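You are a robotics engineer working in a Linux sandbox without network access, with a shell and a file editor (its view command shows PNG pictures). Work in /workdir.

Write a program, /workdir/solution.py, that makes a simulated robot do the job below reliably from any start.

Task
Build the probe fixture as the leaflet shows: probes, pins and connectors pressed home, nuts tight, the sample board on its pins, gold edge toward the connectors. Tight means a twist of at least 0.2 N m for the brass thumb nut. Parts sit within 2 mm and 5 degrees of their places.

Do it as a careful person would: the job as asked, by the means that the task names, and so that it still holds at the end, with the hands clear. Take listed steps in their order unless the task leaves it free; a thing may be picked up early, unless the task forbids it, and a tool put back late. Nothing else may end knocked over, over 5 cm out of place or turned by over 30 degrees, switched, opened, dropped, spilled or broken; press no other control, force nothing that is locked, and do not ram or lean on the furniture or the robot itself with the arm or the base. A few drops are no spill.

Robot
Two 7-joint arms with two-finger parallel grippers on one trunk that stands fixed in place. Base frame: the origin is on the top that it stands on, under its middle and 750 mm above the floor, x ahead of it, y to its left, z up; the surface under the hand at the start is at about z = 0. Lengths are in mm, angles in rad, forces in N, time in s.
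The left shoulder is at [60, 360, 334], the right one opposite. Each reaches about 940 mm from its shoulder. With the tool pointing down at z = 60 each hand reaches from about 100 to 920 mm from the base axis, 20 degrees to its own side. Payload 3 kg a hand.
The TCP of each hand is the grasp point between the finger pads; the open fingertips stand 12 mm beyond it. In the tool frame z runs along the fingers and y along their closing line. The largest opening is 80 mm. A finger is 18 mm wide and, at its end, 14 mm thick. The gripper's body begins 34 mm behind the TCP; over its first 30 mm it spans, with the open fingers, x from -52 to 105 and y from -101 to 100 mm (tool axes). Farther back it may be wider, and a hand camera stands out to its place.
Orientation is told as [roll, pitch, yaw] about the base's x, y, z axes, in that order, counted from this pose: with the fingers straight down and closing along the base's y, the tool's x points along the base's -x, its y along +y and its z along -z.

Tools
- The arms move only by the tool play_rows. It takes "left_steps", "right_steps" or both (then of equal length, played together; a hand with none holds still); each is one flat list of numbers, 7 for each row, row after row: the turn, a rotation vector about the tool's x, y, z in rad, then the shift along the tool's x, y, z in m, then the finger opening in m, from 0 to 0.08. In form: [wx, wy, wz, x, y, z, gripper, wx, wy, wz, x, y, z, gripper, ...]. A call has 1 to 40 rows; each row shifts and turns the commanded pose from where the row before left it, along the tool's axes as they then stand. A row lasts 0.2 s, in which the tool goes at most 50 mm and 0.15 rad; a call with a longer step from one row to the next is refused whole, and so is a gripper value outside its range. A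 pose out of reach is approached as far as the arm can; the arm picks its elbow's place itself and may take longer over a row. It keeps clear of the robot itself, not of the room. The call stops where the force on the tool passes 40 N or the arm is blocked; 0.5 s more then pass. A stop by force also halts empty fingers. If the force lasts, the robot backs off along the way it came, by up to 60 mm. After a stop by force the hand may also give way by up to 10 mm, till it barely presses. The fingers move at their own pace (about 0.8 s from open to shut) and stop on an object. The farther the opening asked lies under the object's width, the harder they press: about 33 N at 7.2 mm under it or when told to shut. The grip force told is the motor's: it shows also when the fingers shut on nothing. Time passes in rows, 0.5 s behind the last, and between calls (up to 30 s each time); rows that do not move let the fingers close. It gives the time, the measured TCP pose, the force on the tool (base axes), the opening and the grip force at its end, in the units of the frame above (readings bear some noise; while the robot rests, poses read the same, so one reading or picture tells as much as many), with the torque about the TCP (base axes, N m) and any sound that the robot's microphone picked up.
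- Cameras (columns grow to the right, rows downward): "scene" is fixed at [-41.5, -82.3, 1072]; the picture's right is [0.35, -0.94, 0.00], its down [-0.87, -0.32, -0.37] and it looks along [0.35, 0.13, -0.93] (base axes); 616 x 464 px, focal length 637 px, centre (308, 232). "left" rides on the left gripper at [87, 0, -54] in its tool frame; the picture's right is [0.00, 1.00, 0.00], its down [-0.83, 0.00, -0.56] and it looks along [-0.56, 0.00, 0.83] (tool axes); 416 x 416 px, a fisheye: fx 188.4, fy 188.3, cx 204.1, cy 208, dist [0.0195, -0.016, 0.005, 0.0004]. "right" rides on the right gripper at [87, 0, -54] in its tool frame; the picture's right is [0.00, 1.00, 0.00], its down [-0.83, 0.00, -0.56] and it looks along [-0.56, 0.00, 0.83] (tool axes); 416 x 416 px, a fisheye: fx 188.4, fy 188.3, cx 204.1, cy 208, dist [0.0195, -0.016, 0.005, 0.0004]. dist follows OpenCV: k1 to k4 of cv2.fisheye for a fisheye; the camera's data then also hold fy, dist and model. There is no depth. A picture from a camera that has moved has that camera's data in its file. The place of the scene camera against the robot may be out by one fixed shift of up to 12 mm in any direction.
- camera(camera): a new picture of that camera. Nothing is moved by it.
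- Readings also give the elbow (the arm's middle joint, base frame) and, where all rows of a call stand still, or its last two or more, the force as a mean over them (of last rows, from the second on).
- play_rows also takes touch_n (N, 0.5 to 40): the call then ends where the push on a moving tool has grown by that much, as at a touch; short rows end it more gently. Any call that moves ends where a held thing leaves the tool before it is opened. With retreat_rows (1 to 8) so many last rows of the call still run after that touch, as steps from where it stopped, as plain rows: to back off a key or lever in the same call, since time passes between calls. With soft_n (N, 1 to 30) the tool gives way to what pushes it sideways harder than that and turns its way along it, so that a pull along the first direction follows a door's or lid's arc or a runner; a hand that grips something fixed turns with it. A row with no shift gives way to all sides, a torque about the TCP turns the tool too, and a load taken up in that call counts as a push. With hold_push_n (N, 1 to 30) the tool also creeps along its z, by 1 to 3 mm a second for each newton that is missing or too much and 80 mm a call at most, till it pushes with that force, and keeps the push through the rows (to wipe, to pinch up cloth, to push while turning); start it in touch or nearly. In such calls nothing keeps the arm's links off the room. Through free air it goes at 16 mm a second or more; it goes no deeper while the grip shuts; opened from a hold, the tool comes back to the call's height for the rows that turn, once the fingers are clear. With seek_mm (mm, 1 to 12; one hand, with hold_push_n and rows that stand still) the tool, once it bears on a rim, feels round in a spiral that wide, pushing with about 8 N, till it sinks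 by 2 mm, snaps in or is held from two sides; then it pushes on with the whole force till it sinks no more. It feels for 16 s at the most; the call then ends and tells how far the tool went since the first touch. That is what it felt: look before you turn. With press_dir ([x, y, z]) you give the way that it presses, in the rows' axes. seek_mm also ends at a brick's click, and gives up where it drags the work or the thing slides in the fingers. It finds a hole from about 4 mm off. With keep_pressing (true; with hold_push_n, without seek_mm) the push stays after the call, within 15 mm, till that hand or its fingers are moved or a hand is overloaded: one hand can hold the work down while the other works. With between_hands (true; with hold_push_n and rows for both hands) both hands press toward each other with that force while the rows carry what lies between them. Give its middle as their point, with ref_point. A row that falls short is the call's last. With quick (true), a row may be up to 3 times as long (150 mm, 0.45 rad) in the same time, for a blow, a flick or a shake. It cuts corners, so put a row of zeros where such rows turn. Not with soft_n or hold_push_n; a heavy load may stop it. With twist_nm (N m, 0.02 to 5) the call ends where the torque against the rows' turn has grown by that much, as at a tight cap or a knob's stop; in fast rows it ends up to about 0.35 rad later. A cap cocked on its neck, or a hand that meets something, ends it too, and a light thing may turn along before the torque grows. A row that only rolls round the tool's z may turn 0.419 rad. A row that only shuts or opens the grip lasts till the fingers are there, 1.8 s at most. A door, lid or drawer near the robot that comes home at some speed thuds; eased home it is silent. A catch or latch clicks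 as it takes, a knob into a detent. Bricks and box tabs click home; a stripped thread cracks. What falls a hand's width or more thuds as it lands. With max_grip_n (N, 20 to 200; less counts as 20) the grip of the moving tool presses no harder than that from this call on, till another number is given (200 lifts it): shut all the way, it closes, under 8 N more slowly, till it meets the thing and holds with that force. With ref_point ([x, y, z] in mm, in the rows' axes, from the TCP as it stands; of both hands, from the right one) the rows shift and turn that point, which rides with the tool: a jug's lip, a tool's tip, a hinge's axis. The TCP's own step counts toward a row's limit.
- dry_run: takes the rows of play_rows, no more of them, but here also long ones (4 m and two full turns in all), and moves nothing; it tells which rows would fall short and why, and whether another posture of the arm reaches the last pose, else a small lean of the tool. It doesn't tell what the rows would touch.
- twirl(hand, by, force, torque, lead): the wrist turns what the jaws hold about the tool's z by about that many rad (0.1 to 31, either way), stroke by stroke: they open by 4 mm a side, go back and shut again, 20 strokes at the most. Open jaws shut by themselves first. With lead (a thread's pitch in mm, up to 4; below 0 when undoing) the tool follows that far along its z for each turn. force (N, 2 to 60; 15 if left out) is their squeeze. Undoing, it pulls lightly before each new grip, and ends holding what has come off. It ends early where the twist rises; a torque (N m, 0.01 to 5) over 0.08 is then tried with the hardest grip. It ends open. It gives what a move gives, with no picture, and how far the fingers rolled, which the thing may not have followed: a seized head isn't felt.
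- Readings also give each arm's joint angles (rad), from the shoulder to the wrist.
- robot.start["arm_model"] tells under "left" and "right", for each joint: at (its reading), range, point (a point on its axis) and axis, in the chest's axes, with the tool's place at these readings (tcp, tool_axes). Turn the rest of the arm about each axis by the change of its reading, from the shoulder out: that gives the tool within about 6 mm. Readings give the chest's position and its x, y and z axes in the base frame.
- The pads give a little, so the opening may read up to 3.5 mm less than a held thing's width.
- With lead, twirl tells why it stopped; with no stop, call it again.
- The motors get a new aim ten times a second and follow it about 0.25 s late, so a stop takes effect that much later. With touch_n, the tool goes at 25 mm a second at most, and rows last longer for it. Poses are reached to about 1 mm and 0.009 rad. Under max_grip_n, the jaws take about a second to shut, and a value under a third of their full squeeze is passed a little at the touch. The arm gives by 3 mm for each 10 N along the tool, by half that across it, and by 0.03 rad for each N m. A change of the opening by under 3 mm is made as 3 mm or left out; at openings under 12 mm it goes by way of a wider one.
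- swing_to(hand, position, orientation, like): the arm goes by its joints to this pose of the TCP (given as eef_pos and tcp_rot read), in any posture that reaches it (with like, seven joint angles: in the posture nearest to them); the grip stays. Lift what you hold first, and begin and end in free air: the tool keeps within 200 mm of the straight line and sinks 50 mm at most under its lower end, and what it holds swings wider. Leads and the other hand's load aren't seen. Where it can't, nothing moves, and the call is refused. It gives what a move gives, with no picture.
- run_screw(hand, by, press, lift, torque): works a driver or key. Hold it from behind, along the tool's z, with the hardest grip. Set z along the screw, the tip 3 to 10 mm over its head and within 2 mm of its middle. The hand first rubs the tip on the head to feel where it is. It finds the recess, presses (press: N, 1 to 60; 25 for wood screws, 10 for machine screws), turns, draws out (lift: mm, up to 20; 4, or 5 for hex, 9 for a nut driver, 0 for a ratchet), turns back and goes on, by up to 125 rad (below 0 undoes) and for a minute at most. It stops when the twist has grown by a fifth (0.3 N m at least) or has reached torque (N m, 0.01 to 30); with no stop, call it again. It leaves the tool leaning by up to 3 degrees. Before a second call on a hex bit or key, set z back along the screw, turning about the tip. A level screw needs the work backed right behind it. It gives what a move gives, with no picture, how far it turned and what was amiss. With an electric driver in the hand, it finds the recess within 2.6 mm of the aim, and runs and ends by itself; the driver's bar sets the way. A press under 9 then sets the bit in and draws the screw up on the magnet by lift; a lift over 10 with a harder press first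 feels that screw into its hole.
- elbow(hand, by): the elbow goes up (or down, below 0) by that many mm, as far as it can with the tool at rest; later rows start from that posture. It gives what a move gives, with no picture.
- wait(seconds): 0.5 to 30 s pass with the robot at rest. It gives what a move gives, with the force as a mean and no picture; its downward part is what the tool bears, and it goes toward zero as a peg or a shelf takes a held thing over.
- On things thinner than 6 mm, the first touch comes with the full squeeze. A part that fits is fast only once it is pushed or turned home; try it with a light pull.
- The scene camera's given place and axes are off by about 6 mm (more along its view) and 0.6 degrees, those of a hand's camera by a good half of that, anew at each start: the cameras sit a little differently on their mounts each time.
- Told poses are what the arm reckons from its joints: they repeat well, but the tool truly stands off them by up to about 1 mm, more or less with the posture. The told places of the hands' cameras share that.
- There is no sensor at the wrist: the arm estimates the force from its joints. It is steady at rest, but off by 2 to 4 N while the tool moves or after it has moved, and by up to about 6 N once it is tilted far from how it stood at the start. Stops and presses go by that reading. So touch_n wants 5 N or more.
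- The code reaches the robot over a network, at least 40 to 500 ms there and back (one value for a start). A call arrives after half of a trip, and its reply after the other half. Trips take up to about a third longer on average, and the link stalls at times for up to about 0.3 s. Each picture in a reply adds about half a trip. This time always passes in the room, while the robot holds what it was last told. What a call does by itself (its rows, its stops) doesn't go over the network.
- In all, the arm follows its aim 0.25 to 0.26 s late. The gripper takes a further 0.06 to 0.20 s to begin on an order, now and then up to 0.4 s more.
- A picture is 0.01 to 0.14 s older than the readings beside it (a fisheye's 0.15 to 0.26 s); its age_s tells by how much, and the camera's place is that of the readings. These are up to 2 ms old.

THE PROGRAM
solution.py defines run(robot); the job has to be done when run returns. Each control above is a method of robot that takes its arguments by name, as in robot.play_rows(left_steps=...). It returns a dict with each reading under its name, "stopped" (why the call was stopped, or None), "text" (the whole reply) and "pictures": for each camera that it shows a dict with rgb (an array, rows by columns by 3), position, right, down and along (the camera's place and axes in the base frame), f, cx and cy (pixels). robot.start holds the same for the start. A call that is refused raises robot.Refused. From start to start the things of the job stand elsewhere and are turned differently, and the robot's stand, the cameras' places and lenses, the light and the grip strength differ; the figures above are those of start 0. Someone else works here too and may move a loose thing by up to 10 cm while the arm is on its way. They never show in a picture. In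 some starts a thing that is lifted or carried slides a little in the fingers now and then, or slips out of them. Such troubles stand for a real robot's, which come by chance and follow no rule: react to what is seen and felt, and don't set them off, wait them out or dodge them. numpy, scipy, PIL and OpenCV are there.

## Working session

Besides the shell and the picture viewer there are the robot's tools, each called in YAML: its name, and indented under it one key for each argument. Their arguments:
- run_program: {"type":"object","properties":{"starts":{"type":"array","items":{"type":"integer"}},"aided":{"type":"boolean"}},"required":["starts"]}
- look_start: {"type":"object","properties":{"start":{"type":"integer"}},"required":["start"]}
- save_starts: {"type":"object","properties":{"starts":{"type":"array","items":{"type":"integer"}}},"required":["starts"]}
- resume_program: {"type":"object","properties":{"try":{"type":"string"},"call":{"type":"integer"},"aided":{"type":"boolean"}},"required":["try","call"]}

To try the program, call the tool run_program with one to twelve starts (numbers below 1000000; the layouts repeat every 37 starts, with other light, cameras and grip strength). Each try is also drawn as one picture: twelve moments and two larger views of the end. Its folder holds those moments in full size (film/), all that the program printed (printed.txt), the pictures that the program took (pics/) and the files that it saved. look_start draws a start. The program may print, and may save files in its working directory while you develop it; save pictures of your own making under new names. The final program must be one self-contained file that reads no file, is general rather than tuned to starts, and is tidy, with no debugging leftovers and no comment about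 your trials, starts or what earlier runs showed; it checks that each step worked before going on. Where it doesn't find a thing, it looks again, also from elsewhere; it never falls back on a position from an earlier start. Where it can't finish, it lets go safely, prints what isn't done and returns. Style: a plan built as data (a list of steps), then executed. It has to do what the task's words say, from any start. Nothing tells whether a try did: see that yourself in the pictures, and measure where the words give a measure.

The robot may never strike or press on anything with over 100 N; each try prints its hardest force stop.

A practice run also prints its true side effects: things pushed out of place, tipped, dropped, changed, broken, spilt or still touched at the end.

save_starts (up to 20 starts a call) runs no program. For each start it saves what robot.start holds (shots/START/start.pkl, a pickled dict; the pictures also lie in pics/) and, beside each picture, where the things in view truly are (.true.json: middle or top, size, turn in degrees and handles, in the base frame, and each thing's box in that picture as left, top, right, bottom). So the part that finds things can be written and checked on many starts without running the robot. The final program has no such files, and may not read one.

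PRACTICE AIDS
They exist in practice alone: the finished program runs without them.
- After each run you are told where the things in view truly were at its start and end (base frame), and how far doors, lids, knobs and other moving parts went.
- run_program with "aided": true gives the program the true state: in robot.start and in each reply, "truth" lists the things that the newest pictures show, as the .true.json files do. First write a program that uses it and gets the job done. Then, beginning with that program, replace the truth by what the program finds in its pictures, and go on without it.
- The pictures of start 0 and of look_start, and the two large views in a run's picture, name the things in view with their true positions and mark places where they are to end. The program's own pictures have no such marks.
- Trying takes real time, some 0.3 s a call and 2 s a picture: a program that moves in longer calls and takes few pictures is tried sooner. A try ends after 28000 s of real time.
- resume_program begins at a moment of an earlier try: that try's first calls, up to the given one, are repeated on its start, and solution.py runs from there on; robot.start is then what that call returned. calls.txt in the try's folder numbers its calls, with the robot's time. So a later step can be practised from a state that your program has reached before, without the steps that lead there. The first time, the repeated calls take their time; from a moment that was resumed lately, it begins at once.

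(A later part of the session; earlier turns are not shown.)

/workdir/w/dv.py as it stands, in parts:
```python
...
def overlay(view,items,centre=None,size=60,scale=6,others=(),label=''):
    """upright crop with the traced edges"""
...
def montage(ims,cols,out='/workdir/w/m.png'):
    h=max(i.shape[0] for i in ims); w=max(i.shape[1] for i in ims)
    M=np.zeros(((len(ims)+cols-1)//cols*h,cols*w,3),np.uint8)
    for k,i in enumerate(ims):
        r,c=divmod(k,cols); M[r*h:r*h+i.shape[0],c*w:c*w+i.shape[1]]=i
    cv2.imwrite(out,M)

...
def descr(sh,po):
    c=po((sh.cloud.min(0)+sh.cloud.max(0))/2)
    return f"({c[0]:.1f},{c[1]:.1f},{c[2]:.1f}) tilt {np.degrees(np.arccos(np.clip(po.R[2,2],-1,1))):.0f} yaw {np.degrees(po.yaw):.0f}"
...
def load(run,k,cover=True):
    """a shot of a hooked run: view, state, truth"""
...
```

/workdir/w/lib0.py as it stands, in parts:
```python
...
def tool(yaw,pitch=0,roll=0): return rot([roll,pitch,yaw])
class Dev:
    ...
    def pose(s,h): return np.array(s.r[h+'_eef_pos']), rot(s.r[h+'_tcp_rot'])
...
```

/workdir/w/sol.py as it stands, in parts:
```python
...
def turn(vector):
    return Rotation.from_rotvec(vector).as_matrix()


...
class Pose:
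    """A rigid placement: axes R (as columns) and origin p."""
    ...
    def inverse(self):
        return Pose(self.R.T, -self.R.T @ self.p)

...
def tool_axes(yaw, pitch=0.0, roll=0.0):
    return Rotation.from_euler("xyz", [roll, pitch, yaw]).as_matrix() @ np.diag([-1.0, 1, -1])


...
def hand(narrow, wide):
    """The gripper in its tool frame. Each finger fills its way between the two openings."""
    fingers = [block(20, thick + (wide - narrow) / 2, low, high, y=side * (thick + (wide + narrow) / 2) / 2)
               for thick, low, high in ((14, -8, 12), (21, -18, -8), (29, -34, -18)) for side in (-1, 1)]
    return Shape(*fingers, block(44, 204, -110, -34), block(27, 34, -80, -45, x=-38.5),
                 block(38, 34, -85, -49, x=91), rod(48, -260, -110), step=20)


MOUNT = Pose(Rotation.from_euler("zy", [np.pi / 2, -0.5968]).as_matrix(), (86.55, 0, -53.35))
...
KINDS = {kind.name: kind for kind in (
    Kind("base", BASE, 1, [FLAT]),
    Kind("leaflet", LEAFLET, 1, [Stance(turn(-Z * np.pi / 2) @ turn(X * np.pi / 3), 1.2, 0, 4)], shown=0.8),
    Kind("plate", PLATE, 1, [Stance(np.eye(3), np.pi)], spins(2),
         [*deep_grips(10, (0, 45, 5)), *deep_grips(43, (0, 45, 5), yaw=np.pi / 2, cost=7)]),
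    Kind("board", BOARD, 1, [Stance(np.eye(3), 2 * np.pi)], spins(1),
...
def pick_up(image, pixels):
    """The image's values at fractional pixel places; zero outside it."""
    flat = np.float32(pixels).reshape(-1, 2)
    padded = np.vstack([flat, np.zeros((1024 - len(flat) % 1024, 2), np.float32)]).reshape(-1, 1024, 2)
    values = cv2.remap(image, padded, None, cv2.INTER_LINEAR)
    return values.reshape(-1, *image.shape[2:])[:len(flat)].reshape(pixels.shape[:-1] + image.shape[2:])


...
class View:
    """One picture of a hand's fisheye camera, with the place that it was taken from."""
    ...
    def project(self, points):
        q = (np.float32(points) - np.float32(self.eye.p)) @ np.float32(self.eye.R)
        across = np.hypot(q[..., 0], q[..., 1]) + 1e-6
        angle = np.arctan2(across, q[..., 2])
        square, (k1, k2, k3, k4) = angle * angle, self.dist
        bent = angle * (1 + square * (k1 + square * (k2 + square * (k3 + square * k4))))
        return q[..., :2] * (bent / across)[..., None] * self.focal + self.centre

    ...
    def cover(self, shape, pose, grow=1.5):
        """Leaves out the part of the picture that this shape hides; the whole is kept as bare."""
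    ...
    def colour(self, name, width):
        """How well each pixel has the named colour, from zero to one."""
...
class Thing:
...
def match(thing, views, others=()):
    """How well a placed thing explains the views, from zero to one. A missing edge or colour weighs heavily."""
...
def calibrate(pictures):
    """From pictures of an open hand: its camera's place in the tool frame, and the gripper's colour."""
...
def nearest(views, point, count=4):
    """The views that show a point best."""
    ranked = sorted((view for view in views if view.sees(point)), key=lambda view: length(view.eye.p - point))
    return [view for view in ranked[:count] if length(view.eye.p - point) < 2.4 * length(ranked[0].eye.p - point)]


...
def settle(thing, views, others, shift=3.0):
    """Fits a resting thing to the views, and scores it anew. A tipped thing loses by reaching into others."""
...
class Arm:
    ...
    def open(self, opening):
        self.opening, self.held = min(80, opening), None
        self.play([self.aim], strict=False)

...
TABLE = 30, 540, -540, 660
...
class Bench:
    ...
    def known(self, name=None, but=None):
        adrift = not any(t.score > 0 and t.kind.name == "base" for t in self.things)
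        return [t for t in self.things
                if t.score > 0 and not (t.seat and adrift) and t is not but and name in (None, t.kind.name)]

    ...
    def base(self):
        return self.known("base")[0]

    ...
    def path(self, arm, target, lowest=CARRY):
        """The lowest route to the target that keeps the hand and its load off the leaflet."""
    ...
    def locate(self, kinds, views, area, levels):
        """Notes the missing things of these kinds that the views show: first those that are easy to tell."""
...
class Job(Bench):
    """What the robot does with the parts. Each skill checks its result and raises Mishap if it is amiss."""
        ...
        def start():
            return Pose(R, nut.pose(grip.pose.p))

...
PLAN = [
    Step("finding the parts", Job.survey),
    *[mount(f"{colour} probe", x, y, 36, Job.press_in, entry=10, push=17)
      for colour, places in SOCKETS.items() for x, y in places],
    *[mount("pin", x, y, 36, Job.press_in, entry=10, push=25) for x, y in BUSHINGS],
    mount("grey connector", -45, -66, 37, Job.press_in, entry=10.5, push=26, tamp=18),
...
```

run_program:
  starts: [100,105,110,115,120,125,130,135]

```text
start 100: the program ran to its end; ended at 1583 s after 767 calls; force stops 0; side effects: none; picture: runs/036_start100/film.png
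truly, at the start (base frame, mm): fixture base middle [260.0, -151.0, 40.0], turned 16.0 degrees; white spacer middle [381.0, -310.0, 22.0], turned -90.0 degrees; white spacer middle [391.0, -369.0, 22.0], turned -151.0 degrees; white spacer middle [382.0, -440.0, 22.0], turned -100.0 degrees; white spacer middle [432.0, -386.0, 22.0], turned 122.0 degrees; guide plate middle [234.0, 178.0, 26.0], turned -180.0 degrees; green sample board middle [295.0, 63.0, 28.0], turned -6.0 degrees; red probe middle [243.0, -410.0, 32.0], turned -90.0 degrees; blue probe middle [243.0, -310.0, 32.0], turned -90.0 degrees; red probe middle [289.0, -410.0, 32.0], turned -90.0 degrees; blue probe middle [243.0, -360.0, 32.0], turned -90.0 degrees; blue probe middle [289.0, -360.0, 32.0], turned -90.0 degrees; red probe middle [289.0, -310.0, 32.0], turned -90.0 degrees; locating pin middle [243.0, -460.0, 38.0], turned -90.0 degrees; locating pin middle [289.0, -460.0, 38.0], turned -90.0 degrees; grey connector middle [419.0, -290.0, 21.0], turned -96.0 degrees
truly, at the end (base frame, mm): fixture base middle [260.0, -151.0, 40.0], turned 16.0 degrees; white spacer middle [182.0, -191.0, 48.0], turned -31.0 degrees; white spacer middle [348.0, -145.0, 48.0], turned -21.0 degrees; guide plate middle [254.0, -131.0, 72.0], turned 16.0 degrees; green sample board middle [255.0, -131.0, 92.0], turned 16.0 degrees; locating pin middle [309.0, -116.0, 65.0], turned -46.0 degrees; locating pin middle [201.0, -147.0, 65.0], turned -94.0 degrees; grey connector middle [235.0, -227.0, 51.0], turned -164.0 degrees; green connector middle [321.0, -202.0, 51.0], turned -164.0 degrees; brass thumb nut middle [182.0, -192.0, 76.0], turned -111.0 degrees; brass thumb nut middle [327.0, -72.0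, 76.0], turned -15.0 degrees; brass thumb nut middle [348.0, -145.0, 76.0], turned 60.0 degrees; brass thumb nut middle [161.0, -118.0, 76.0], turned -107.0 degrees; folded yellow t-shirt middle [377.0, -676.0, 29.0], turned -89.0 degrees; folded yellow t-shirt middle [395.0, -683.0, 9.0], turned -91.0 degrees
the grey connector at (-45, -66): the left arm doesn't reach the place in that posture.
the grey connector at (-45, -66): the left arm doesn't reach the place in that posture.
the spacer at (-86, 58): the spacer doesn't seem to be where it was.
The fixture is built.

start 105: the program ran to its end; ended at 1408 s after 754 calls; force stops 0; side effects: none; picture: runs/036_start105/film.png
truly, at the start (base frame, mm): fixture base middle [315.0, 165.0, 40.0], turned -90.0 degrees; white spacer middle [384.0, 4.0, 22.0], turned 14.0 degrees; white spacer middle [372.0, -149.0, 22.0], turned -55.0 degrees; white spacer middle [398.0, -104.0, 22.0], turned -40.0 degrees; white spacer middle [396.0, -28.0, 22.0], turned -75.0 degrees; guide plate middle [279.0, 479.0, 27.0], turned -9.0 degrees; green sample board middle [261.0, 370.0, 28.0], turned -9.0 degrees; red probe middle [243.0, -110.0, 32.0], turned -90.0 degrees; blue probe middle [243.0, -10.0, 32.0], turned -90.0 degrees; red probe middle [289.0, -110.0, 32.0], turned -90.0 degrees; blue probe middle [243.0, -60.0, 32.0], turned -90.0 degrees; blue probe middle [289.0, -60.0, 32.0], turned -90.0 degrees; red probe middle [289.0, -10.0, 32.0], turned -90.0 degrees; locating pin middle [243.0, -160.0, 38.0], turned -90.0 degrees; locating pin middle [289.0, -160.0, 38.0], turned -90.0 degrees; grey connector middle [427.0, -40.0, 25.0], turned -90.0 degrees
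truly, at the end (base frame, mm): fixture base middle [315.0, 165.0, 40.0], turned -90.0 degrees; white spacer middle [373.0, 78.0, 49.0], turned 62.0 degrees; guide plate middle [335.0, 165.0, 72.0], turned -90.0 degrees; green sample board middle [336.0, 165.0, 92.0], turned -90.0 degrees; locating pin middle [335.0, 108.0, 65.0], turned -32.0 degrees; grey connector middle [250.0, 210.0, 51.0], turned 90.0 degrees; green connector middle [249.0, 120.0, 51.0], turned 90.0 degrees; brass thumb nut middle [298.0, 251.0, 76.0], turned -36.0 degrees; brass thumb nut middle [373.0, 78.0, 76.0], turned -38.0 degrees; brass thumb nut middle [297.0, 79.0, 76.0], turned -19.0 degrees; brass thumb nut middle [374.0, 250.0, 76.0], turned -34.0 degrees; yellow t-shirt middle [412.0, 730.0, 43.0], its own corners (two of the hem, then the upper outer ends) [[290.0, 741.0, 6.0], [428.0, 747.0, 5.0], [303.0, 631.0, 9.0], [333.0, 797.0, 5.0]], the middle of its top edge [545.0, 706.0, 13.0], 13% lying open; laundry tote middle [415.0, 725.0, 38.0], turned -90.0 degrees
the board at (0, 20): the right arm doesn't reach the place in that posture.
The fixture is built.

start 110: the program ran to its end; ended at 1543 s after 706 calls; force stops 0; side effects: none; picture: runs/036_start110/film.png
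truly, at the start (base frame, mm): fixture base middle [236.0, 162.0, 40.0], turned -154.0 degrees; white spacer middle [381.0, -10.0, 22.0], turned -90.0 degrees; white spacer middle [381.0, -60.0, 22.0], turned -90.0 degrees; white spacer middle [381.0, -110.0, 22.0], turned -90.0 degrees; white spacer middle [381.0, -160.0, 22.0], turned -90.0 degrees; guide plate middle [275.0, 483.0, 27.0], turned 4.0 degrees; green sample board middle [283.0, 373.0, 28.0], turned 4.0 degrees; red probe middle [243.0, -110.0, 32.0], turned -90.0 degrees; blue probe middle [243.0, -10.0, 32.0], turned -90.0 degrees; red probe middle [289.0, -110.0, 32.0], turned -90.0 degrees; blue probe middle [243.0, -60.0, 32.0], turned -90.0 degrees; blue probe middle [289.0, -60.0, 32.0], turned -90.0 degrees; red probe middle [289.0, -10.0, 32.0], turned -90.0 degrees; locating pin middle [243.0, -160.0, 38.0], turned -90.0 degrees; locating pin middle [289.0, -160.0, 38.0], turned -90.0 degrees; grey connector middle [427.0, -40.0, 25.0], turned -90.0 degrees
truly, at the end (base frame, mm): fixture base middle [236.0, 162.0, 40.0], turned -154.0 degrees; guide plate middle [245.0, 143.0, 72.0], turned 26.0 degrees; green sample board middle [245.0, 144.0, 92.0], turned -154.0 degrees; locating pin middle [195.0, 119.0, 65.0], turned 59.0 degrees; grey connector middle [247.0, 241.0, 51.0], turned 26.0 degrees; green connector middle [166.0, 201.0, 51.0], turned 26.0 degrees; brass thumb nut middle [305.0, 216.0, 76.0], turned -42.0 degrees; brass thumb nut middle [185.0, 71.0, 76.0], turned -35.0 degrees; brass thumb nut middle [151.0, 139.0, 76.0], turned -25.0 degrees; brass thumb nut middle [339.0, 148.0, 76.0], turned -36.0 degrees; yellow t-shirt middle [412.0, 730.0, 43.0], its own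 corners (two of the hem, then the upper outer ends) [[290.0, 741.0, 6.0], [428.0, 747.0, 5.0], [303.0, 631.0, 9.0], [333.0, 797.0, 5.0]], the middle of its top edge [545.0, 706.0, 13.0], 13% lying open; laundry tote middle [415.0, 725.0, 38.0], turned -90.0 degrees
The fixture is built.

start 115: the program ran to its end; ended at 1460 s after 792 calls; force stops 0; side effects: none; picture: runs/036_start115/film.png
truly, at the start (base frame, mm): fixture base middle [264.0, 196.0, 40.0], turned 178.0 degrees; white spacer middle [382.0, 6.0, 22.0], turned -17.0 degrees; white spacer middle [381.0, -60.0, 22.0], turned -90.0 degrees; white spacer middle [381.0, -110.0, 22.0], turned -90.0 degrees; white spacer middle [381.0, -160.0, 22.0], turned -90.0 degrees; guide plate middle [300.0, 492.0, 27.0], turned -13.0 degrees; green sample board middle [319.0, 351.0, 28.0], turned -3.0 degrees; red probe middle [243.0, -110.0, 32.0], turned -90.0 degrees; blue probe middle [243.0, -10.0, 32.0], turned -90.0 degrees; red probe middle [289.0, -110.0, 32.0], turned -90.0 degrees; blue probe middle [243.0, -60.0, 32.0], turned -90.0 degrees; blue probe middle [289.0, -60.0, 32.0], turned -90.0 degrees; red probe middle [289.0, -10.0, 32.0], turned -90.0 degrees; locating pin middle [243.0, -160.0, 38.0], turned -90.0 degrees; locating pin middle [289.0, -160.0, 38.0], turned -90.0 degrees; grey connector middle [427.0, -40.0, 25.0], turned -90.0 degrees
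truly, at the end (base frame, mm): fixture base middle [264.0, 195.0, 40.0], turned 178.0 degrees; white spacer middle [176.0, 139.0, 49.0], turned -108.0 degrees; guide plate middle [262.0, 174.0, 72.0], turned -2.0 degrees; green sample board middle [263.0, 174.0, 92.0], turned 178.0 degrees; red probe middle [235.0, 159.0, 59.0], turned -80.0 degrees; blue probe middle [264.0, 192.0, 59.0], turned -18.0 degrees; red probe middle [236.0, 193.0, 59.0], turned -22.0 degrees; blue probe middle [291.0, 157.0, 59.0], turned -107.0 degrees; blue probe middle [263.0, 158.0, 59.0], turned 37.0 degrees; red probe middle [292.0, 191.0, 59.0], turned -108.0 degrees; locating pin middle [319.0, 173.0, 65.0], turned 43.0 degrees; locating pin middle [207.0, 177.0, 65.0], turned -1.0 degrees; grey connector middle [311.0, 259.0, 51.0], turned -2.0 degrees; green connector middle [222.0, 262.0, 51.0], turned 178.0 degrees; brass thumb nut middle [351.0, 210.0, 76.0], turned -12.0 degrees; brass thumb nut middle [176.0, 140.0, 76.0], turned -9.0 degrees
the red probe at (28, 37): the red probe slipped out of the fingers.
The fixture is built.

start 120: the program ran to its end; ended at 1796 s after 843 calls; force stops 0; side effects: none; picture: runs/036_start120/film.png
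truly, at the start (base frame, mm): fixture base middle [315.0, 115.0, 40.0], turned -90.0 degrees; white spacer middle [416.0, -41.0, 22.0], turned -18.0 degrees; white spacer middle [362.0, -53.0, 22.0], turned 13.0 degrees; white spacer middle [424.0, -138.0, 22.0], turned -60.0 degrees; white spacer middle [387.0, -244.0, 8.0], turned -177.0 degrees; guide plate middle [404.0, 434.0, 26.0], turned 159.0 degrees; green sample board middle [336.0, 301.0, 28.0], turned 2.0 degrees; red probe middle [245.0, -158.0, 32.0], turned -86.0 degrees; blue probe middle [239.0, -58.0, 32.0], turned -86.0 degrees; red probe middle [291.0, -155.0, 32.0], turned -86.0 degrees; blue probe middle [242.0, -108.0, 32.0], turned -86.0 degrees; blue probe middle [288.0, -105.0, 32.0], turned -86.0 degrees; red probe middle [285.0, -55.0, 32.0], turned -86.0 degrees; locating pin middle [248.0, -208.0, 38.0], turned -86.0 degrees; locating pin middle [294.0, -205.0, 38.0], turned -86.0 degrees; grey connector middle [369.0, -174.0, 14.0], turned 102.0 degrees
truly, at the end (base frame, mm): fixture base middle [316.0, 114.0, 40.0], turned -90.0 degrees; white spacer middle [373.0, 28.0, 49.0], turned -39.0 degrees; white spacer middle [297.0, 28.0, 49.0], turned 11.0 degrees; guide plate middle [335.0, 114.0, 72.0], turned 90.0 degrees; green sample board middle [336.0, 114.0, 92.0], turned -90.0 degrees; blue probe middle [319.0, 114.0, 59.0], turned -75.0 degrees; red probe middle [352.0, 86.0, 59.0], turned 16.0 degrees; blue probe middle [353.0, 142.0, 59.0], turned -91.0 degrees; blue probe middle [353.0, 114.0, 59.0], turned -49.0 degrees; red probe middle [319.0, 142.0, 59.0], turned 49.0 degrees; locating pin middle [336.0, 170.0, 65.0], turned -46.0 degrees; locating pin middle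 [335.0, 58.0, 65.0], turned -45.0 degrees; grey connector middle [250.0, 159.0, 51.0], turned 90.0 degrees; green connector middle [249.0, 69.0, 51.0], turned 90.0 degrees; brass thumb nut middle [297.0, 28.0, 76.0], turned -103.0 degrees; brass thumb nut middle [298.0, 200.0, 76.0], turned -38.0 degrees
the red probe at (-28, 3): the red probe slipped out of the fingers.
the green connector at (45, -66): the fingers didn't get hold of the green connector.
the green connector at (45, -66): the left arm doesn't reach the place in that posture.
the green connector at (45, -66): the green connector was laid where it can be gripped better.
The fixture is built.

start 125: the program ran to its end; ended at 1562 s after 827 calls; force stops 0; side effects: none; picture: runs/036_start125/film.png
truly, at the start (base frame, mm): fixture base middle [315.0, 165.0, 40.0], turned -90.0 degrees; white spacer middle [392.0, -21.0, 22.0], turned 117.0 degrees; white spacer middle [383.0, -72.0, 22.0], turned 4.0 degrees; white spacer middle [386.0, -109.0, 22.0], turned -89.0 degrees; white spacer middle [422.0, -177.0, 22.0], turned -121.0 degrees; guide plate middle [249.0, 492.0, 27.0], turned -162.0 degrees; green sample board middle [315.0, 367.0, 28.0], turned 15.0 degrees; red probe middle [248.0, -112.0, 32.0], turned -89.0 degrees; blue probe middle [246.0, -12.0, 32.0], turned -89.0 degrees; red probe middle [294.0, -111.0, 32.0], turned -89.0 degrees; blue probe middle [247.0, -62.0, 32.0], turned -89.0 degrees; blue probe middle [293.0, -61.0, 32.0], turned -89.0 degrees; red probe middle [292.0, -11.0, 32.0], turned -89.0 degrees; locating pin middle [249.0, -162.0, 38.0], turned -89.0 degrees; locating pin middle [295.0, -161.0, 38.0], turned -89.0 degrees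; grey connector middle [431.0, -38.0, 25.0], turned -89.0 degrees
truly, at the end (base frame, mm): fixture base middle [314.0, 163.0, 40.0], turned -90.0 degrees; white spacer middle [372.0, 77.0, 49.0], turned -121.0 degrees; guide plate middle [334.0, 162.0, 72.0], turned 90.0 degrees; green sample board middle [334.0, 163.0, 92.0], turned -91.0 degrees; locating pin middle [334.0, 107.0, 65.0], turned -61.0 degrees; locating pin middle [335.0, 219.0, 65.0], turned -32.0 degrees; grey connector middle [249.0, 209.0, 51.0], turned -90.0 degrees; green connector middle [248.0, 119.0, 51.0], turned 90.0 degrees; brass thumb nut middle [297.0, 250.0, 76.0], turned -23.0 degrees; brass thumb nut middle [372.0, 77.0, 76.0], turned -33.0 degrees; brass thumb nut middle [296.0, 78.0, 76.0], turned -23.0 degrees; brass thumb nut middle [373.0, 249.0, 76.0], turned -22.0 degrees; laundry tote middle [415.0, 725.0, 38.0], turned -90.0 degrees
the green connector at (45, -66): the green connector was laid where it can be gripped better.
the green connector at (45, -66): the fingers didn't get hold of the green connector.
the spacer at (86, -18): the spacer doesn't seem to be where it was.
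The fixture is built.

start 130: the program ran to its end; ended at 760 s after 395 calls; force stops 0; side effects: none; picture: runs/036_start130/film.png
truly, at the start (base frame, mm): fixture base middle [315.0, 215.0, 40.0], turned -90.0 degrees; white spacer middle [382.0, 40.0, 22.0], turned -92.0 degrees; white spacer middle [414.0, -155.0, 8.0], turned -2.0 degrees; white spacer middle [396.0, -55.0, 22.0], turned 9.0 degrees; white spacer middle [378.0, -110.0, 22.0], turned -92.0 degrees; guide plate middle [278.0, 559.0, 26.0], turned 175.0 degrees; green sample board middle [318.0, 399.0, 28.0], turned -7.0 degrees; red probe middle [242.0, -56.0, 32.0], turned -92.0 degrees; blue probe middle [244.0, 44.0, 32.0], turned -92.0 degrees; red probe middle [288.0, -57.0, 32.0], turned -92.0 degrees; blue probe middle [243.0, -6.0, 32.0], turned -92.0 degrees; blue probe middle [289.0, -7.0, 32.0], turned -92.0 degrees; red probe middle [290.0, 43.0, 32.0], turned -92.0 degrees; locating pin middle [240.0, -106.0, 38.0], turned -92.0 degrees; locating pin middle [286.0, -107.0, 38.0], turned -92.0 degrees; grey connector middle [401.0, -4.0, 25.0], turned 1.0 degrees
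truly, at the end (base frame, mm): fixture base middle [315.0, 215.0, 40.0], turned -90.0 degrees; white spacer middle [382.0, 40.0, 22.0], turned -92.0 degrees; white spacer middle [414.0, -155.0, 8.0], turned -2.0 degrees; white spacer middle [396.0, -55.0, 22.0], turned 9.0 degrees; white spacer middle [378.0, -110.0, 22.0], turned -92.0 degrees; guide plate middle [278.0, 559.0, 26.0], turned 175.0 degrees; green sample board middle [318.0, 399.0, 28.0], turned -7.0 degrees; red probe middle [318.0, 187.0, 59.0], turned -120.0 degrees; blue probe middle [352.0, 215.0, 59.0], turned -76.0 degrees; red probe middle [352.0, 187.0, 59.0], turned 16.0 degrees; blue probe middle [318.0, 215.0, 59.0], turned -119.0 degrees; blue probe middle [352.0, 243.0, 59.0], turned 49.0 degrees; red probe middle [318.0, 243.0, 59.0], turned -119.0 degrees; locating pin middle [335.0, 158.0, 65.0], turned -63.0 degrees; locating pin middle [335.0, 271.0, 65.0], turned -143.0 degrees; grey connector middle [318.0, 262.0, 48.0], turned 138.0 degrees
the grey connector at (-45, -66): the grey connector slipped out of the fingers.
Stopped, because the grey connector wasn't found. Not done: the grey connector at (-45, -66); the green connector at (45, -66); the spacer at (-86, -18); the spacer at (86, 58); the spacer at (86, -18); the spacer at (-86, 58); the plate at (0, 20); the nut at (-86, -18); the nut at (86, 58); the nut at (86, -18); the nut at (-86, 58); the board at (0, 20).

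start 135: the program ran to its end; ended at 1447 s after 771 calls; force stops 0; side effects: none; picture: runs/036_start135/film.png
truly, at the start (base frame, mm): fixture base middle [223.0, 61.0, 40.0], turned -14.0 degrees; white spacer middle [381.0, -110.0, 22.0], turned -90.0 degrees; white spacer middle [381.0, -160.0, 22.0], turned -90.0 degrees; white spacer middle [348.0, -210.0, 22.0], turned 48.0 degrees; white spacer middle [381.0, -260.0, 22.0], turned -90.0 degrees; guide plate middle [305.0, 392.0, 27.0], turned -1.0 degrees; green sample board middle [304.0, 281.0, 28.0], turned -1.0 degrees; red probe middle [243.0, -210.0, 32.0], turned -90.0 degrees; blue probe middle [243.0, -110.0, 32.0], turned -90.0 degrees; red probe middle [289.0, -210.0, 32.0], turned -90.0 degrees; blue probe middle [243.0, -160.0, 32.0], turned -90.0 degrees; blue probe middle [289.0, -160.0, 32.0], turned -90.0 degrees; red probe middle [289.0, -110.0, 32.0], turned -90.0 degrees; locating pin middle [243.0, -260.0, 38.0], turned -90.0 degrees; locating pin middle [289.0, -260.0, 38.0], turned -90.0 degrees; grey connector middle [427.0, -140.0, 25.0], turned -90.0 degrees
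truly, at the end (base frame, mm): fixture base middle [223.0, 61.0, 40.0], turned -14.0 degrees; white spacer middle [302.0, 23.0, 48.0], turned 106.0 degrees; guide plate middle [228.0, 80.0, 72.0], turned -14.0 degrees; green sample board middle [229.0, 81.0, 92.0], turned -13.0 degrees; grey connector middle [163.0, 8.0, 51.0], turned 166.0 degrees; green connector middle [251.0, -14.0, 51.0], turned -14.0 degrees; brass thumb nut middle [135.0, 64.0, 76.0], turned -131.0 degrees; brass thumb nut middle [302.0, 23.0, 76.0], turned -15.0 degrees; brass thumb nut middle [154.0, 138.0, 76.0], turned -31.0 degrees; brass thumb nut middle [321.0, 97.0, 76.0], turned -67.0 degrees; yellow t-shirt middle [412.0, 630.0, 43.0], its own corners (two of the hem, then the upper outer ends) [[290.0, 641.0, 6.0], [428.0, 647.0, 5.0], [303.0, 531.0, 9.0], [333.0, 697.0, 5.0]], the middle of its top edge [545.0, 606.0, 13.0], 13% lying open; laundry tote middle [415.0, 625.0, 38.0], turned -90.0 degrees; folded yellow t-shirt middle [377.0, -476.0, 29.0], turned -89.0 degrees; folded yellow t-shirt middle [395.0, -483.0, 9.0], turned -91.0 degrees
the nut at (-86, -18): the nut slipped out of the fingers.
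the nut at (-86, 58): the nut slipped out of the fingers.
the nut at (-86, 58): the fingers didn't get hold of the nut.
The fixture is built.
```

View /workdir/runs/036_start130/film.png

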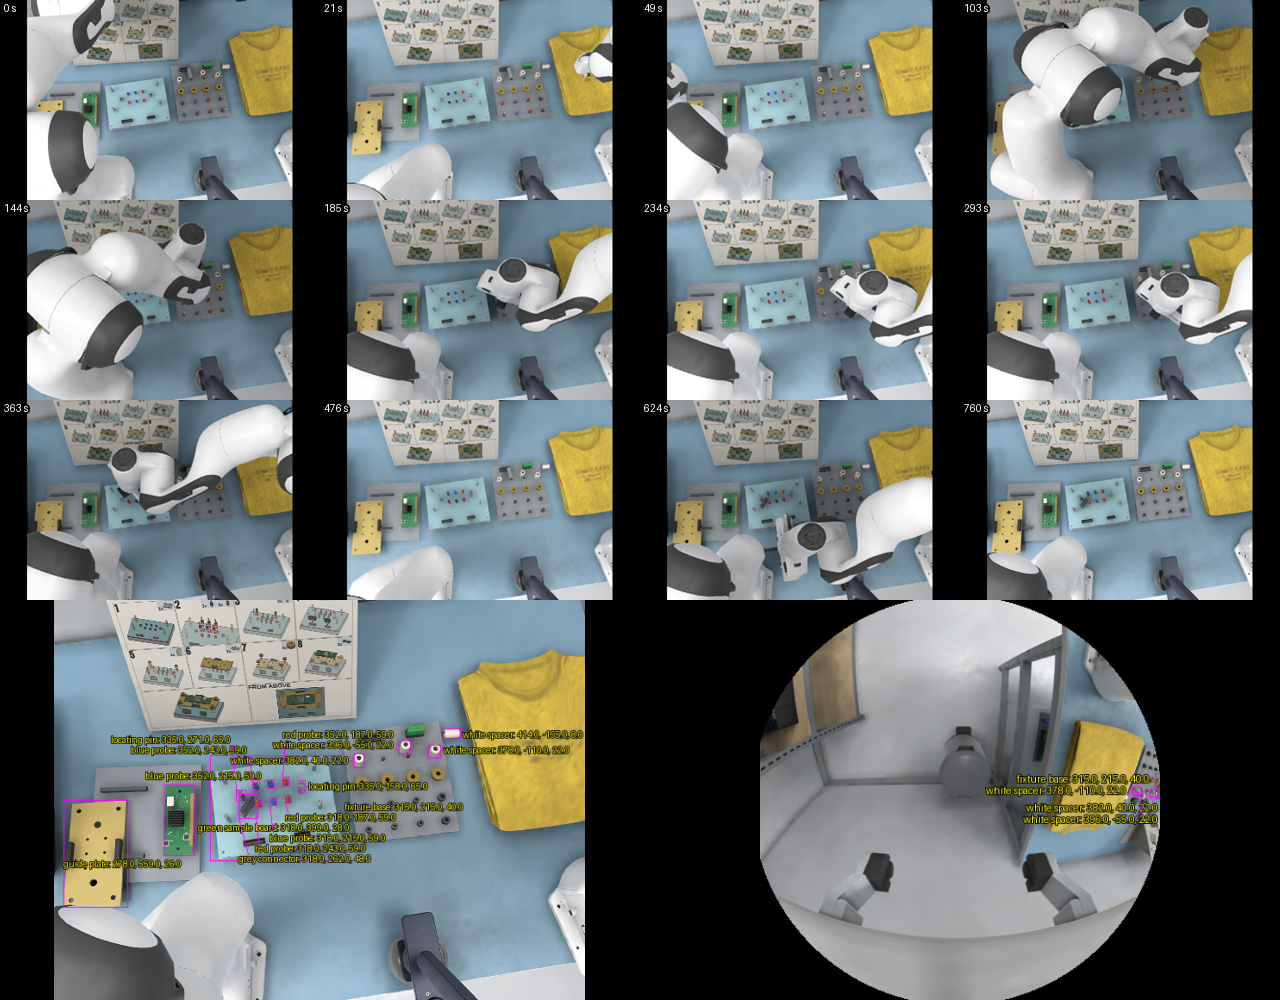

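```bash
cd /workdir/runs/036_start130; ls pics/*.png | tail -36 | tr '\n' ' '; tail -90 calls.txt | tr '\n' ';'
```

```text
pics/240_right.png pics/248_right.png pics/252_right.png pics/262_right.png pics/264_right.png pics/272_right.png pics/279_left.png pics/288_left.png pics/290_left.png pics/304_left.png pics/318_right.png pics/330_right.png pics/333_right.png pics/336_right.png pics/344_left.png pics/349_right.png pics/354_right.png pics/360_right.png pics/365_left.png pics/383_right.png pics/386_right.png pics/389_right.png pics/392_right.png pics/395_right.png pics/399_right.png pics/404_right.png pics/407_right.png pics/410_right.png pics/413_right.png pics/416_right.png pics/419_right.png pics/425_left.png pics/428_left.png pics/431_left.png pics/434_left.png pics/437_left.png 305 540.0 s dry_run;306 543.6 s play_rows;307 543.8 s dry_run;308 552.4 s play_rows;309 552.5 s camera;310 553.7 s play_rows;311 554.0 s dry_run;312 558.0 s play_rows;313 558.1 s camera;314 589.2 s play_rows;315 590.9 s swing_to;316 591.0 s dry_run;317 594.6 s play_rows;318 594.7 s camera;319 595.1 s dry_run;320 602.7 s play_rows;321 602.8 s dry_run;322 606.6 s play_rows;323 606.8 s camera;324 607.1 s dry_run;325 610.7 s play_rows;326 610.8 s dry_run;327 611.0 s dry_run;328 611.1 s dry_run;329 611.2 s dry_run;330 611.3 s dry_run;331 611.4 s dry_run;332 611.6 s dry_run;333 611.7 s dry_run;334 611.9 s dry_run;335 612.0 s dry_run;336 612.2 s dry_run;337 612.3 s dry_run;338 618.0 s play_rows;339 623.6 s play_rows;340 623.8 s camera;341 624.1 s dry_run;342 631.3 s play_rows;343 631.4 s camera;344 631.8 s dry_run;345 635.2 s play_rows;346 635.4 s camera;347 640.5 s dry_run;348 643.9 s play_rows;349 644.0 s camera;350 644.4 s dry_run;351 646.6 s play_rows;352 646.8 s camera;353 676.9 s dry_run;354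 683.2 s play_rows;355 683.3 s camera;356 684.2 s play_rows;357 686.2 s swing_to;358 686.3 s dry_run;359 688.8 s play_rows;360 688.9 s camera;361 689.0 s dry_run;362 691.5 s play_rows;363 691.6 s camera;364 691.8 s dry_run;365 694.2 s play_rows;366 694.3 s camera;367 694.5 s dry_run;368 696.9 s play_rows;369 697.0 s camera;370 697.2 s dry_run;371 699.6 s play_rows;372 699.7 s camera;373 699.9 s dry_run;374 702.3 s play_rows;375 702.4 s camera;376 703.1 s dry_run;377 710.1 s play_rows;378 710.2 s dry_run;379 713.3 s play_rows;380 713.4 s camera;381 713.6 s dry_run;382 716.0 s play_rows;383 716.1 s camera;384 716.3 s dry_run;385 718.7 s play_rows;386 718.8 s camera;387 719.0 s dry_run;388 721.4 s play_rows;389 721.5 s camera;390 721.7 s dry_run;391 724.1 s play_rows;392 724.2 s camera;393 754.4 s dry_run;394 759.8 s play_rows;
```

```bash
cd /workdir/w; python3 - <<'EOF'
import cv2,numpy as np,glob,os
d='/workdir/runs/036_start130/pics/'
fs=sorted(glob.glob(d+'*.png'))[-27:-11]
ims=[]
for f in fs:
    im=cv2.imread(f); cv2.putText(im,os.path.basename(f)[:-4],(3,16),0,0.6,(0,255,255),2); ims.append(im)
M=np.vstack([np.hstack(ims[i:i+4]) for i in range(0,16,4)]); cv2.imwrite('m.png',M)
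EOF
```

```text
(no output)
```

View /workdir/w/m.png

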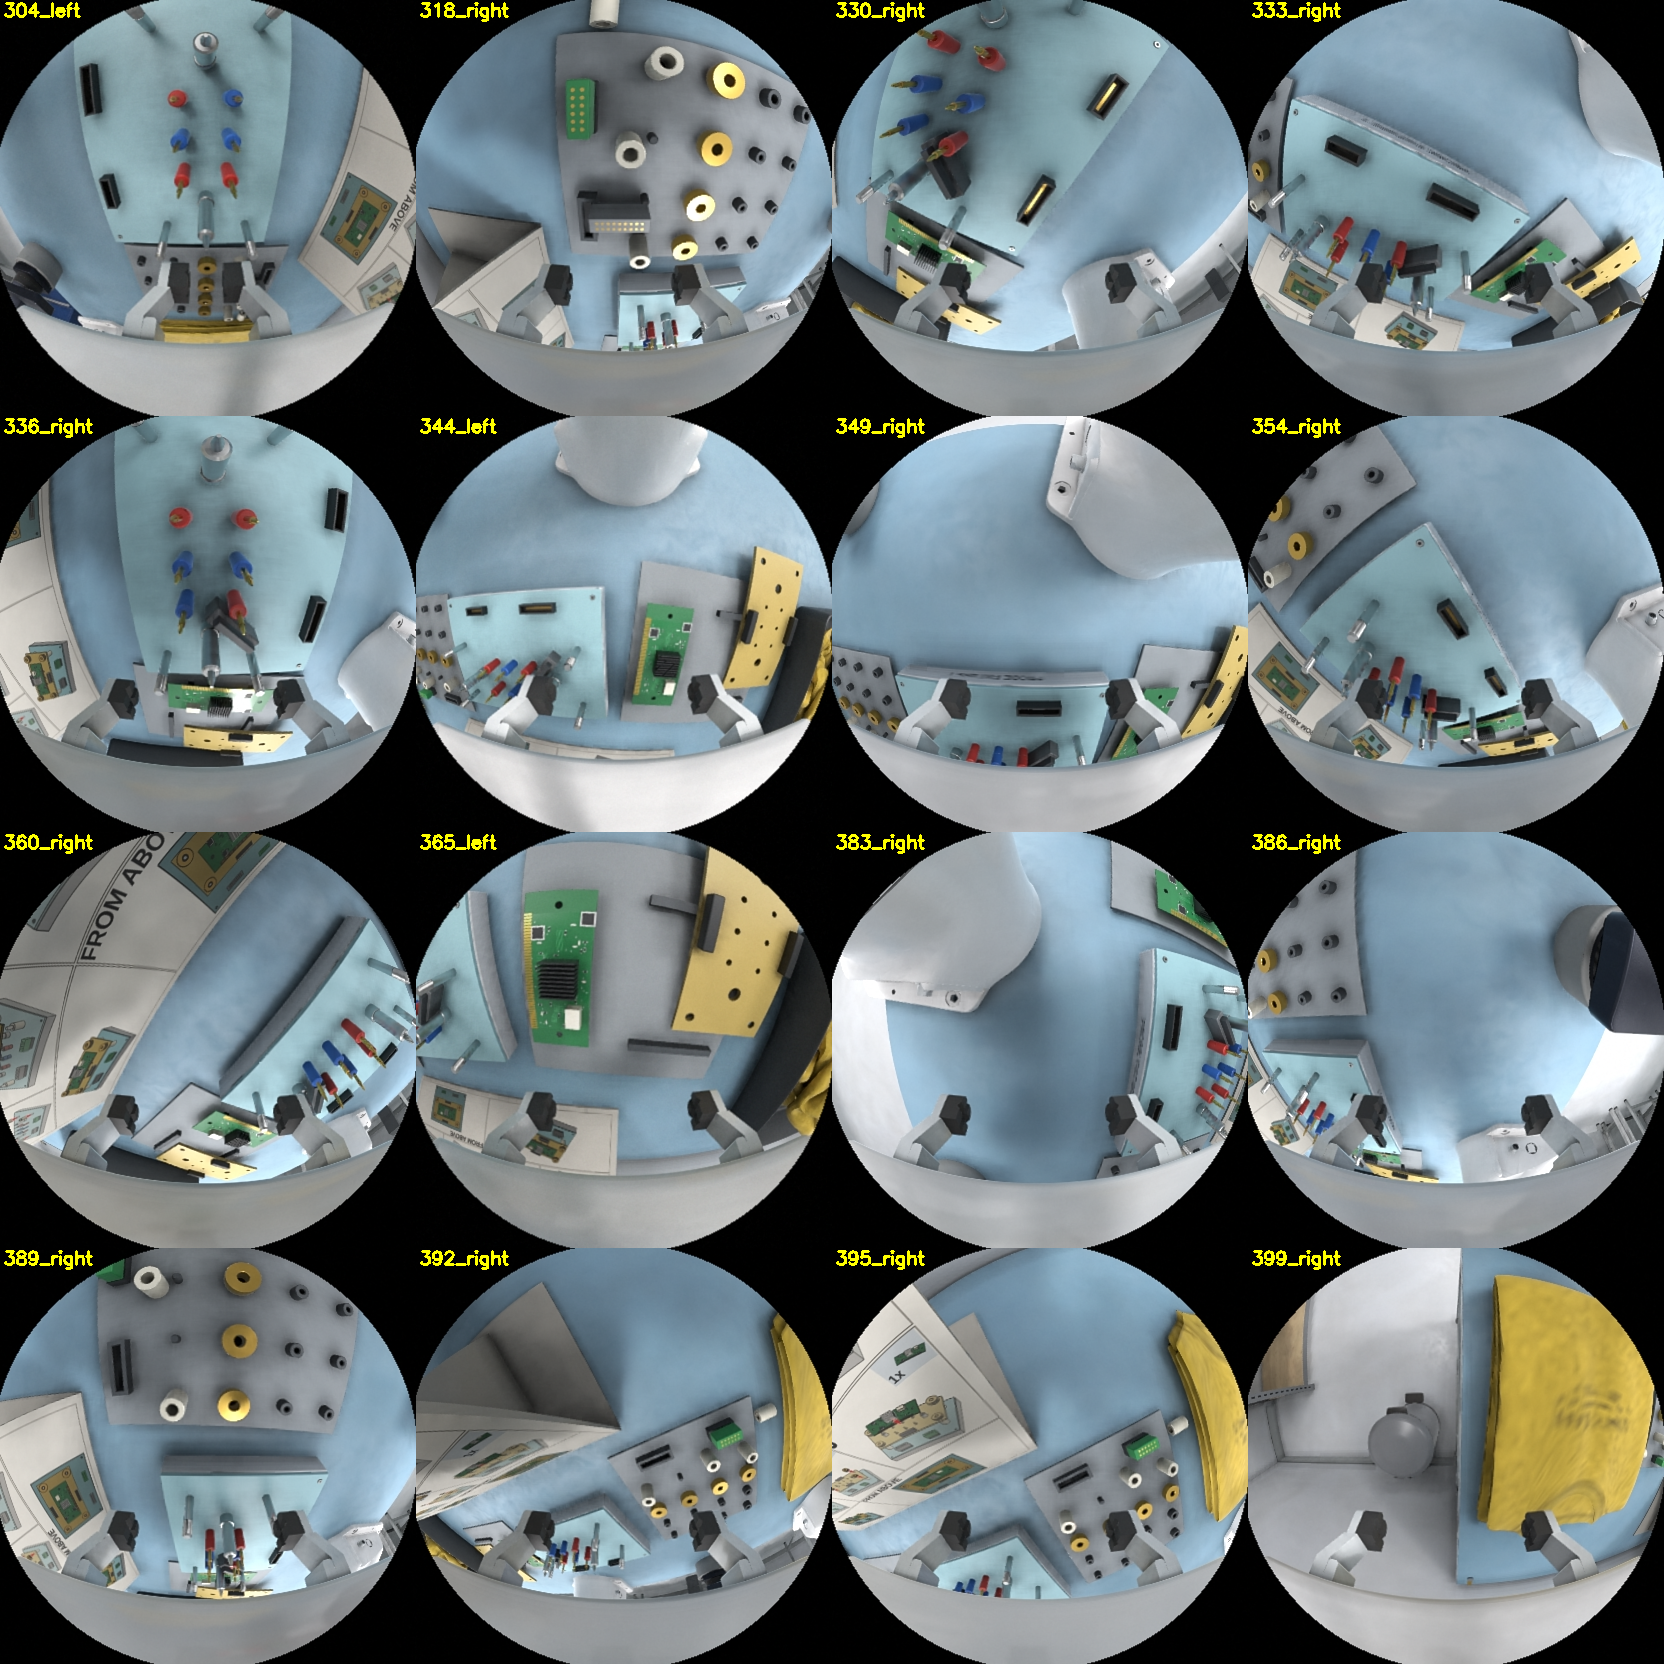

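```bash
cd /workdir/w; cat > rp.py <<'EOF'
"""replay helpers for final runs (pics/ only)"""
from dv import *
import json,os,types
def pics(run):
    out=[]
    for f in sorted(glob.glob(f'/workdir/runs/{run}/pics/*.png'),key=lambda f:int(os.path.basename(f).split('_')[0])):
        n,side=os.path.basename(f)[:-4].split('_')
        if n=='000' or side=='scene': continue
        p=json.load(open(f[:-4]+'.json')); p['rgb']=cv2.imread(f)[:,:,::-1].copy()
        eye=Pose(Rotation.from_matrix(np.array([p['right'],p['down'],p['along']]).T).as_matrix(),p['position'])
        out.append(types.SimpleNamespace(n=int(n),side=side,pic=p,eye=eye))
    S={}
    st=pickle.load(open('/workdir/shots/0/start.pkl','rb'))
    for side in('right','left'):
        own=[s for s in out if s.side==side]
        p=json.load(open(f'/workdir/runs/{run}/pics/000_{side}.json')); R0=np.array([p['right'],p['down'],p['along']]).T
        told=Pose(Rotation.from_matrix(tool_axes(0).T@R0).as_matrix(),MOUNT.p)
        mount,white=calibrate([s.pic for s in own[:6 if side=='right' else 5]])
        for s in own: s.tool=s.eye@told.inverse(); s.mount=mount; s.white=white
    return out
def view(s,gap=80):
    v=View(s.pic,s.tool@s.mount,s.white); v.cover(hand(gap,gap),s.tool,grow=0.5); return v
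def bench():
    return Job(types.SimpleNamespace(Refused=KeyError,start=pickle.load(open('/workdir/shots/0/start.pkl','rb'))))
EOF
cat > t91.py <<'EOF'
from rp import *
P=pics('036_start130'); V={s.n:view(s) for s in P if s.n>=330 or s.n<60}
b=bench(); first=[V[n] for n in V if n<60][:11]
b.look_closer=lambda t,v:print('closer',t.kind.name,t.score)
b.locate([KINDS['base'],KINDS['tray']],first,TABLE,[17]); print([(t.kind.name,round(t.score,2),t.pose.p.round(1)) for t in b.things])
for st in PLAN[1:9]:
    k=KINDS[st.part]; b.things.append(Thing(k.shape,b.base.pose@st.seat,k,k.stances[0],1,st.seat))
pickle.dump((b.base.pose.R,b.base.pose.p),open('b130.pkl','wb'))
k=KINDS['grey connector']; views=[V[n] for n in V if n>=330]
for yaw in (138,-42):
  for R,z in ((turn(np.pi*Y),63),):
    t=Thing(k.shape,Pose(turn(np.radians(yaw)*Z)@R,(318,262,z)),k,k.stances[4])
    for vs in (views[:2],views[:8],views):
        near=nearest(vs,t.middle); u=settle(replace(t),near,b.known()); print(len(vs),[n for n in V if V[n] in near],'%.2f'%u.score,descr(u.shape,u.pose))
ims=[overlay(v,[(u.shape,u.pose)],u.middle,40,5,b.known()) for v in near]; montage(ims,4)
for v in near:
    px=v.project(u.pose(k.shape.spots[k.shape.tints=='grey'])); c=pick_up(v.rgb,px); print(np.median(c,0),v.white,np.log((np.median(c,0)+10)/(v.white+10)).round(2),pick_up(v.colour('grey',0),px).mean(),'%.2f'%match(u,[v],b.known()))
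EOF
OMP_NUM_THREADS=1 timeout 500 python3 t91.py
```

```text
[('base', np.float64(0.55), array([316.1, 214. ,  -0.4])), ('tray', np.float64(0.46), array([335.5, -35.4,  -0. ]))]
2 [330, 333] 0.30 (319.1,261.4,49.6) tilt 180 yaw -43
8 [330, 333, 336, 354] 0.29 (319.2,261.6,49.8) tilt 179 yaw -42
25 [330, 333, 336, 434] 0.33 (319.2,261.9,49.3) tilt 180 yaw -42
2 [330, 333] 0.30 (319.1,261.4,49.6) tilt 180 yaw 137
8 [330, 333, 336, 354] 0.29 (319.2,261.6,49.8) tilt 180 yaw 138
25 [330, 333, 336, 434] 0.33 (319.2,261.9,49.3) tilt 180 yaw 138
[39.489258 42.251465 42.14746 ] [205.87769 206.3182  207.7035 ] [-1.47 -1.42 -1.43] 0.11974588 0.25
[52.371094 56.335938 55.878906] [205.87769 206.3182  207.7035 ] [-1.24 -1.18 -1.2 ] 0.3645422 0.31
[44.598633 48.734375 50.78125 ] [205.87769 206.3182  207.7035 ] [-1.37 -1.3  -1.28] 0.31772208 0.32
[82.15625 87.28906 91.05469] [215.95178 217.42342 218.55914] [-0.9  -0.85 -0.82] 0.8469073 0.41
```

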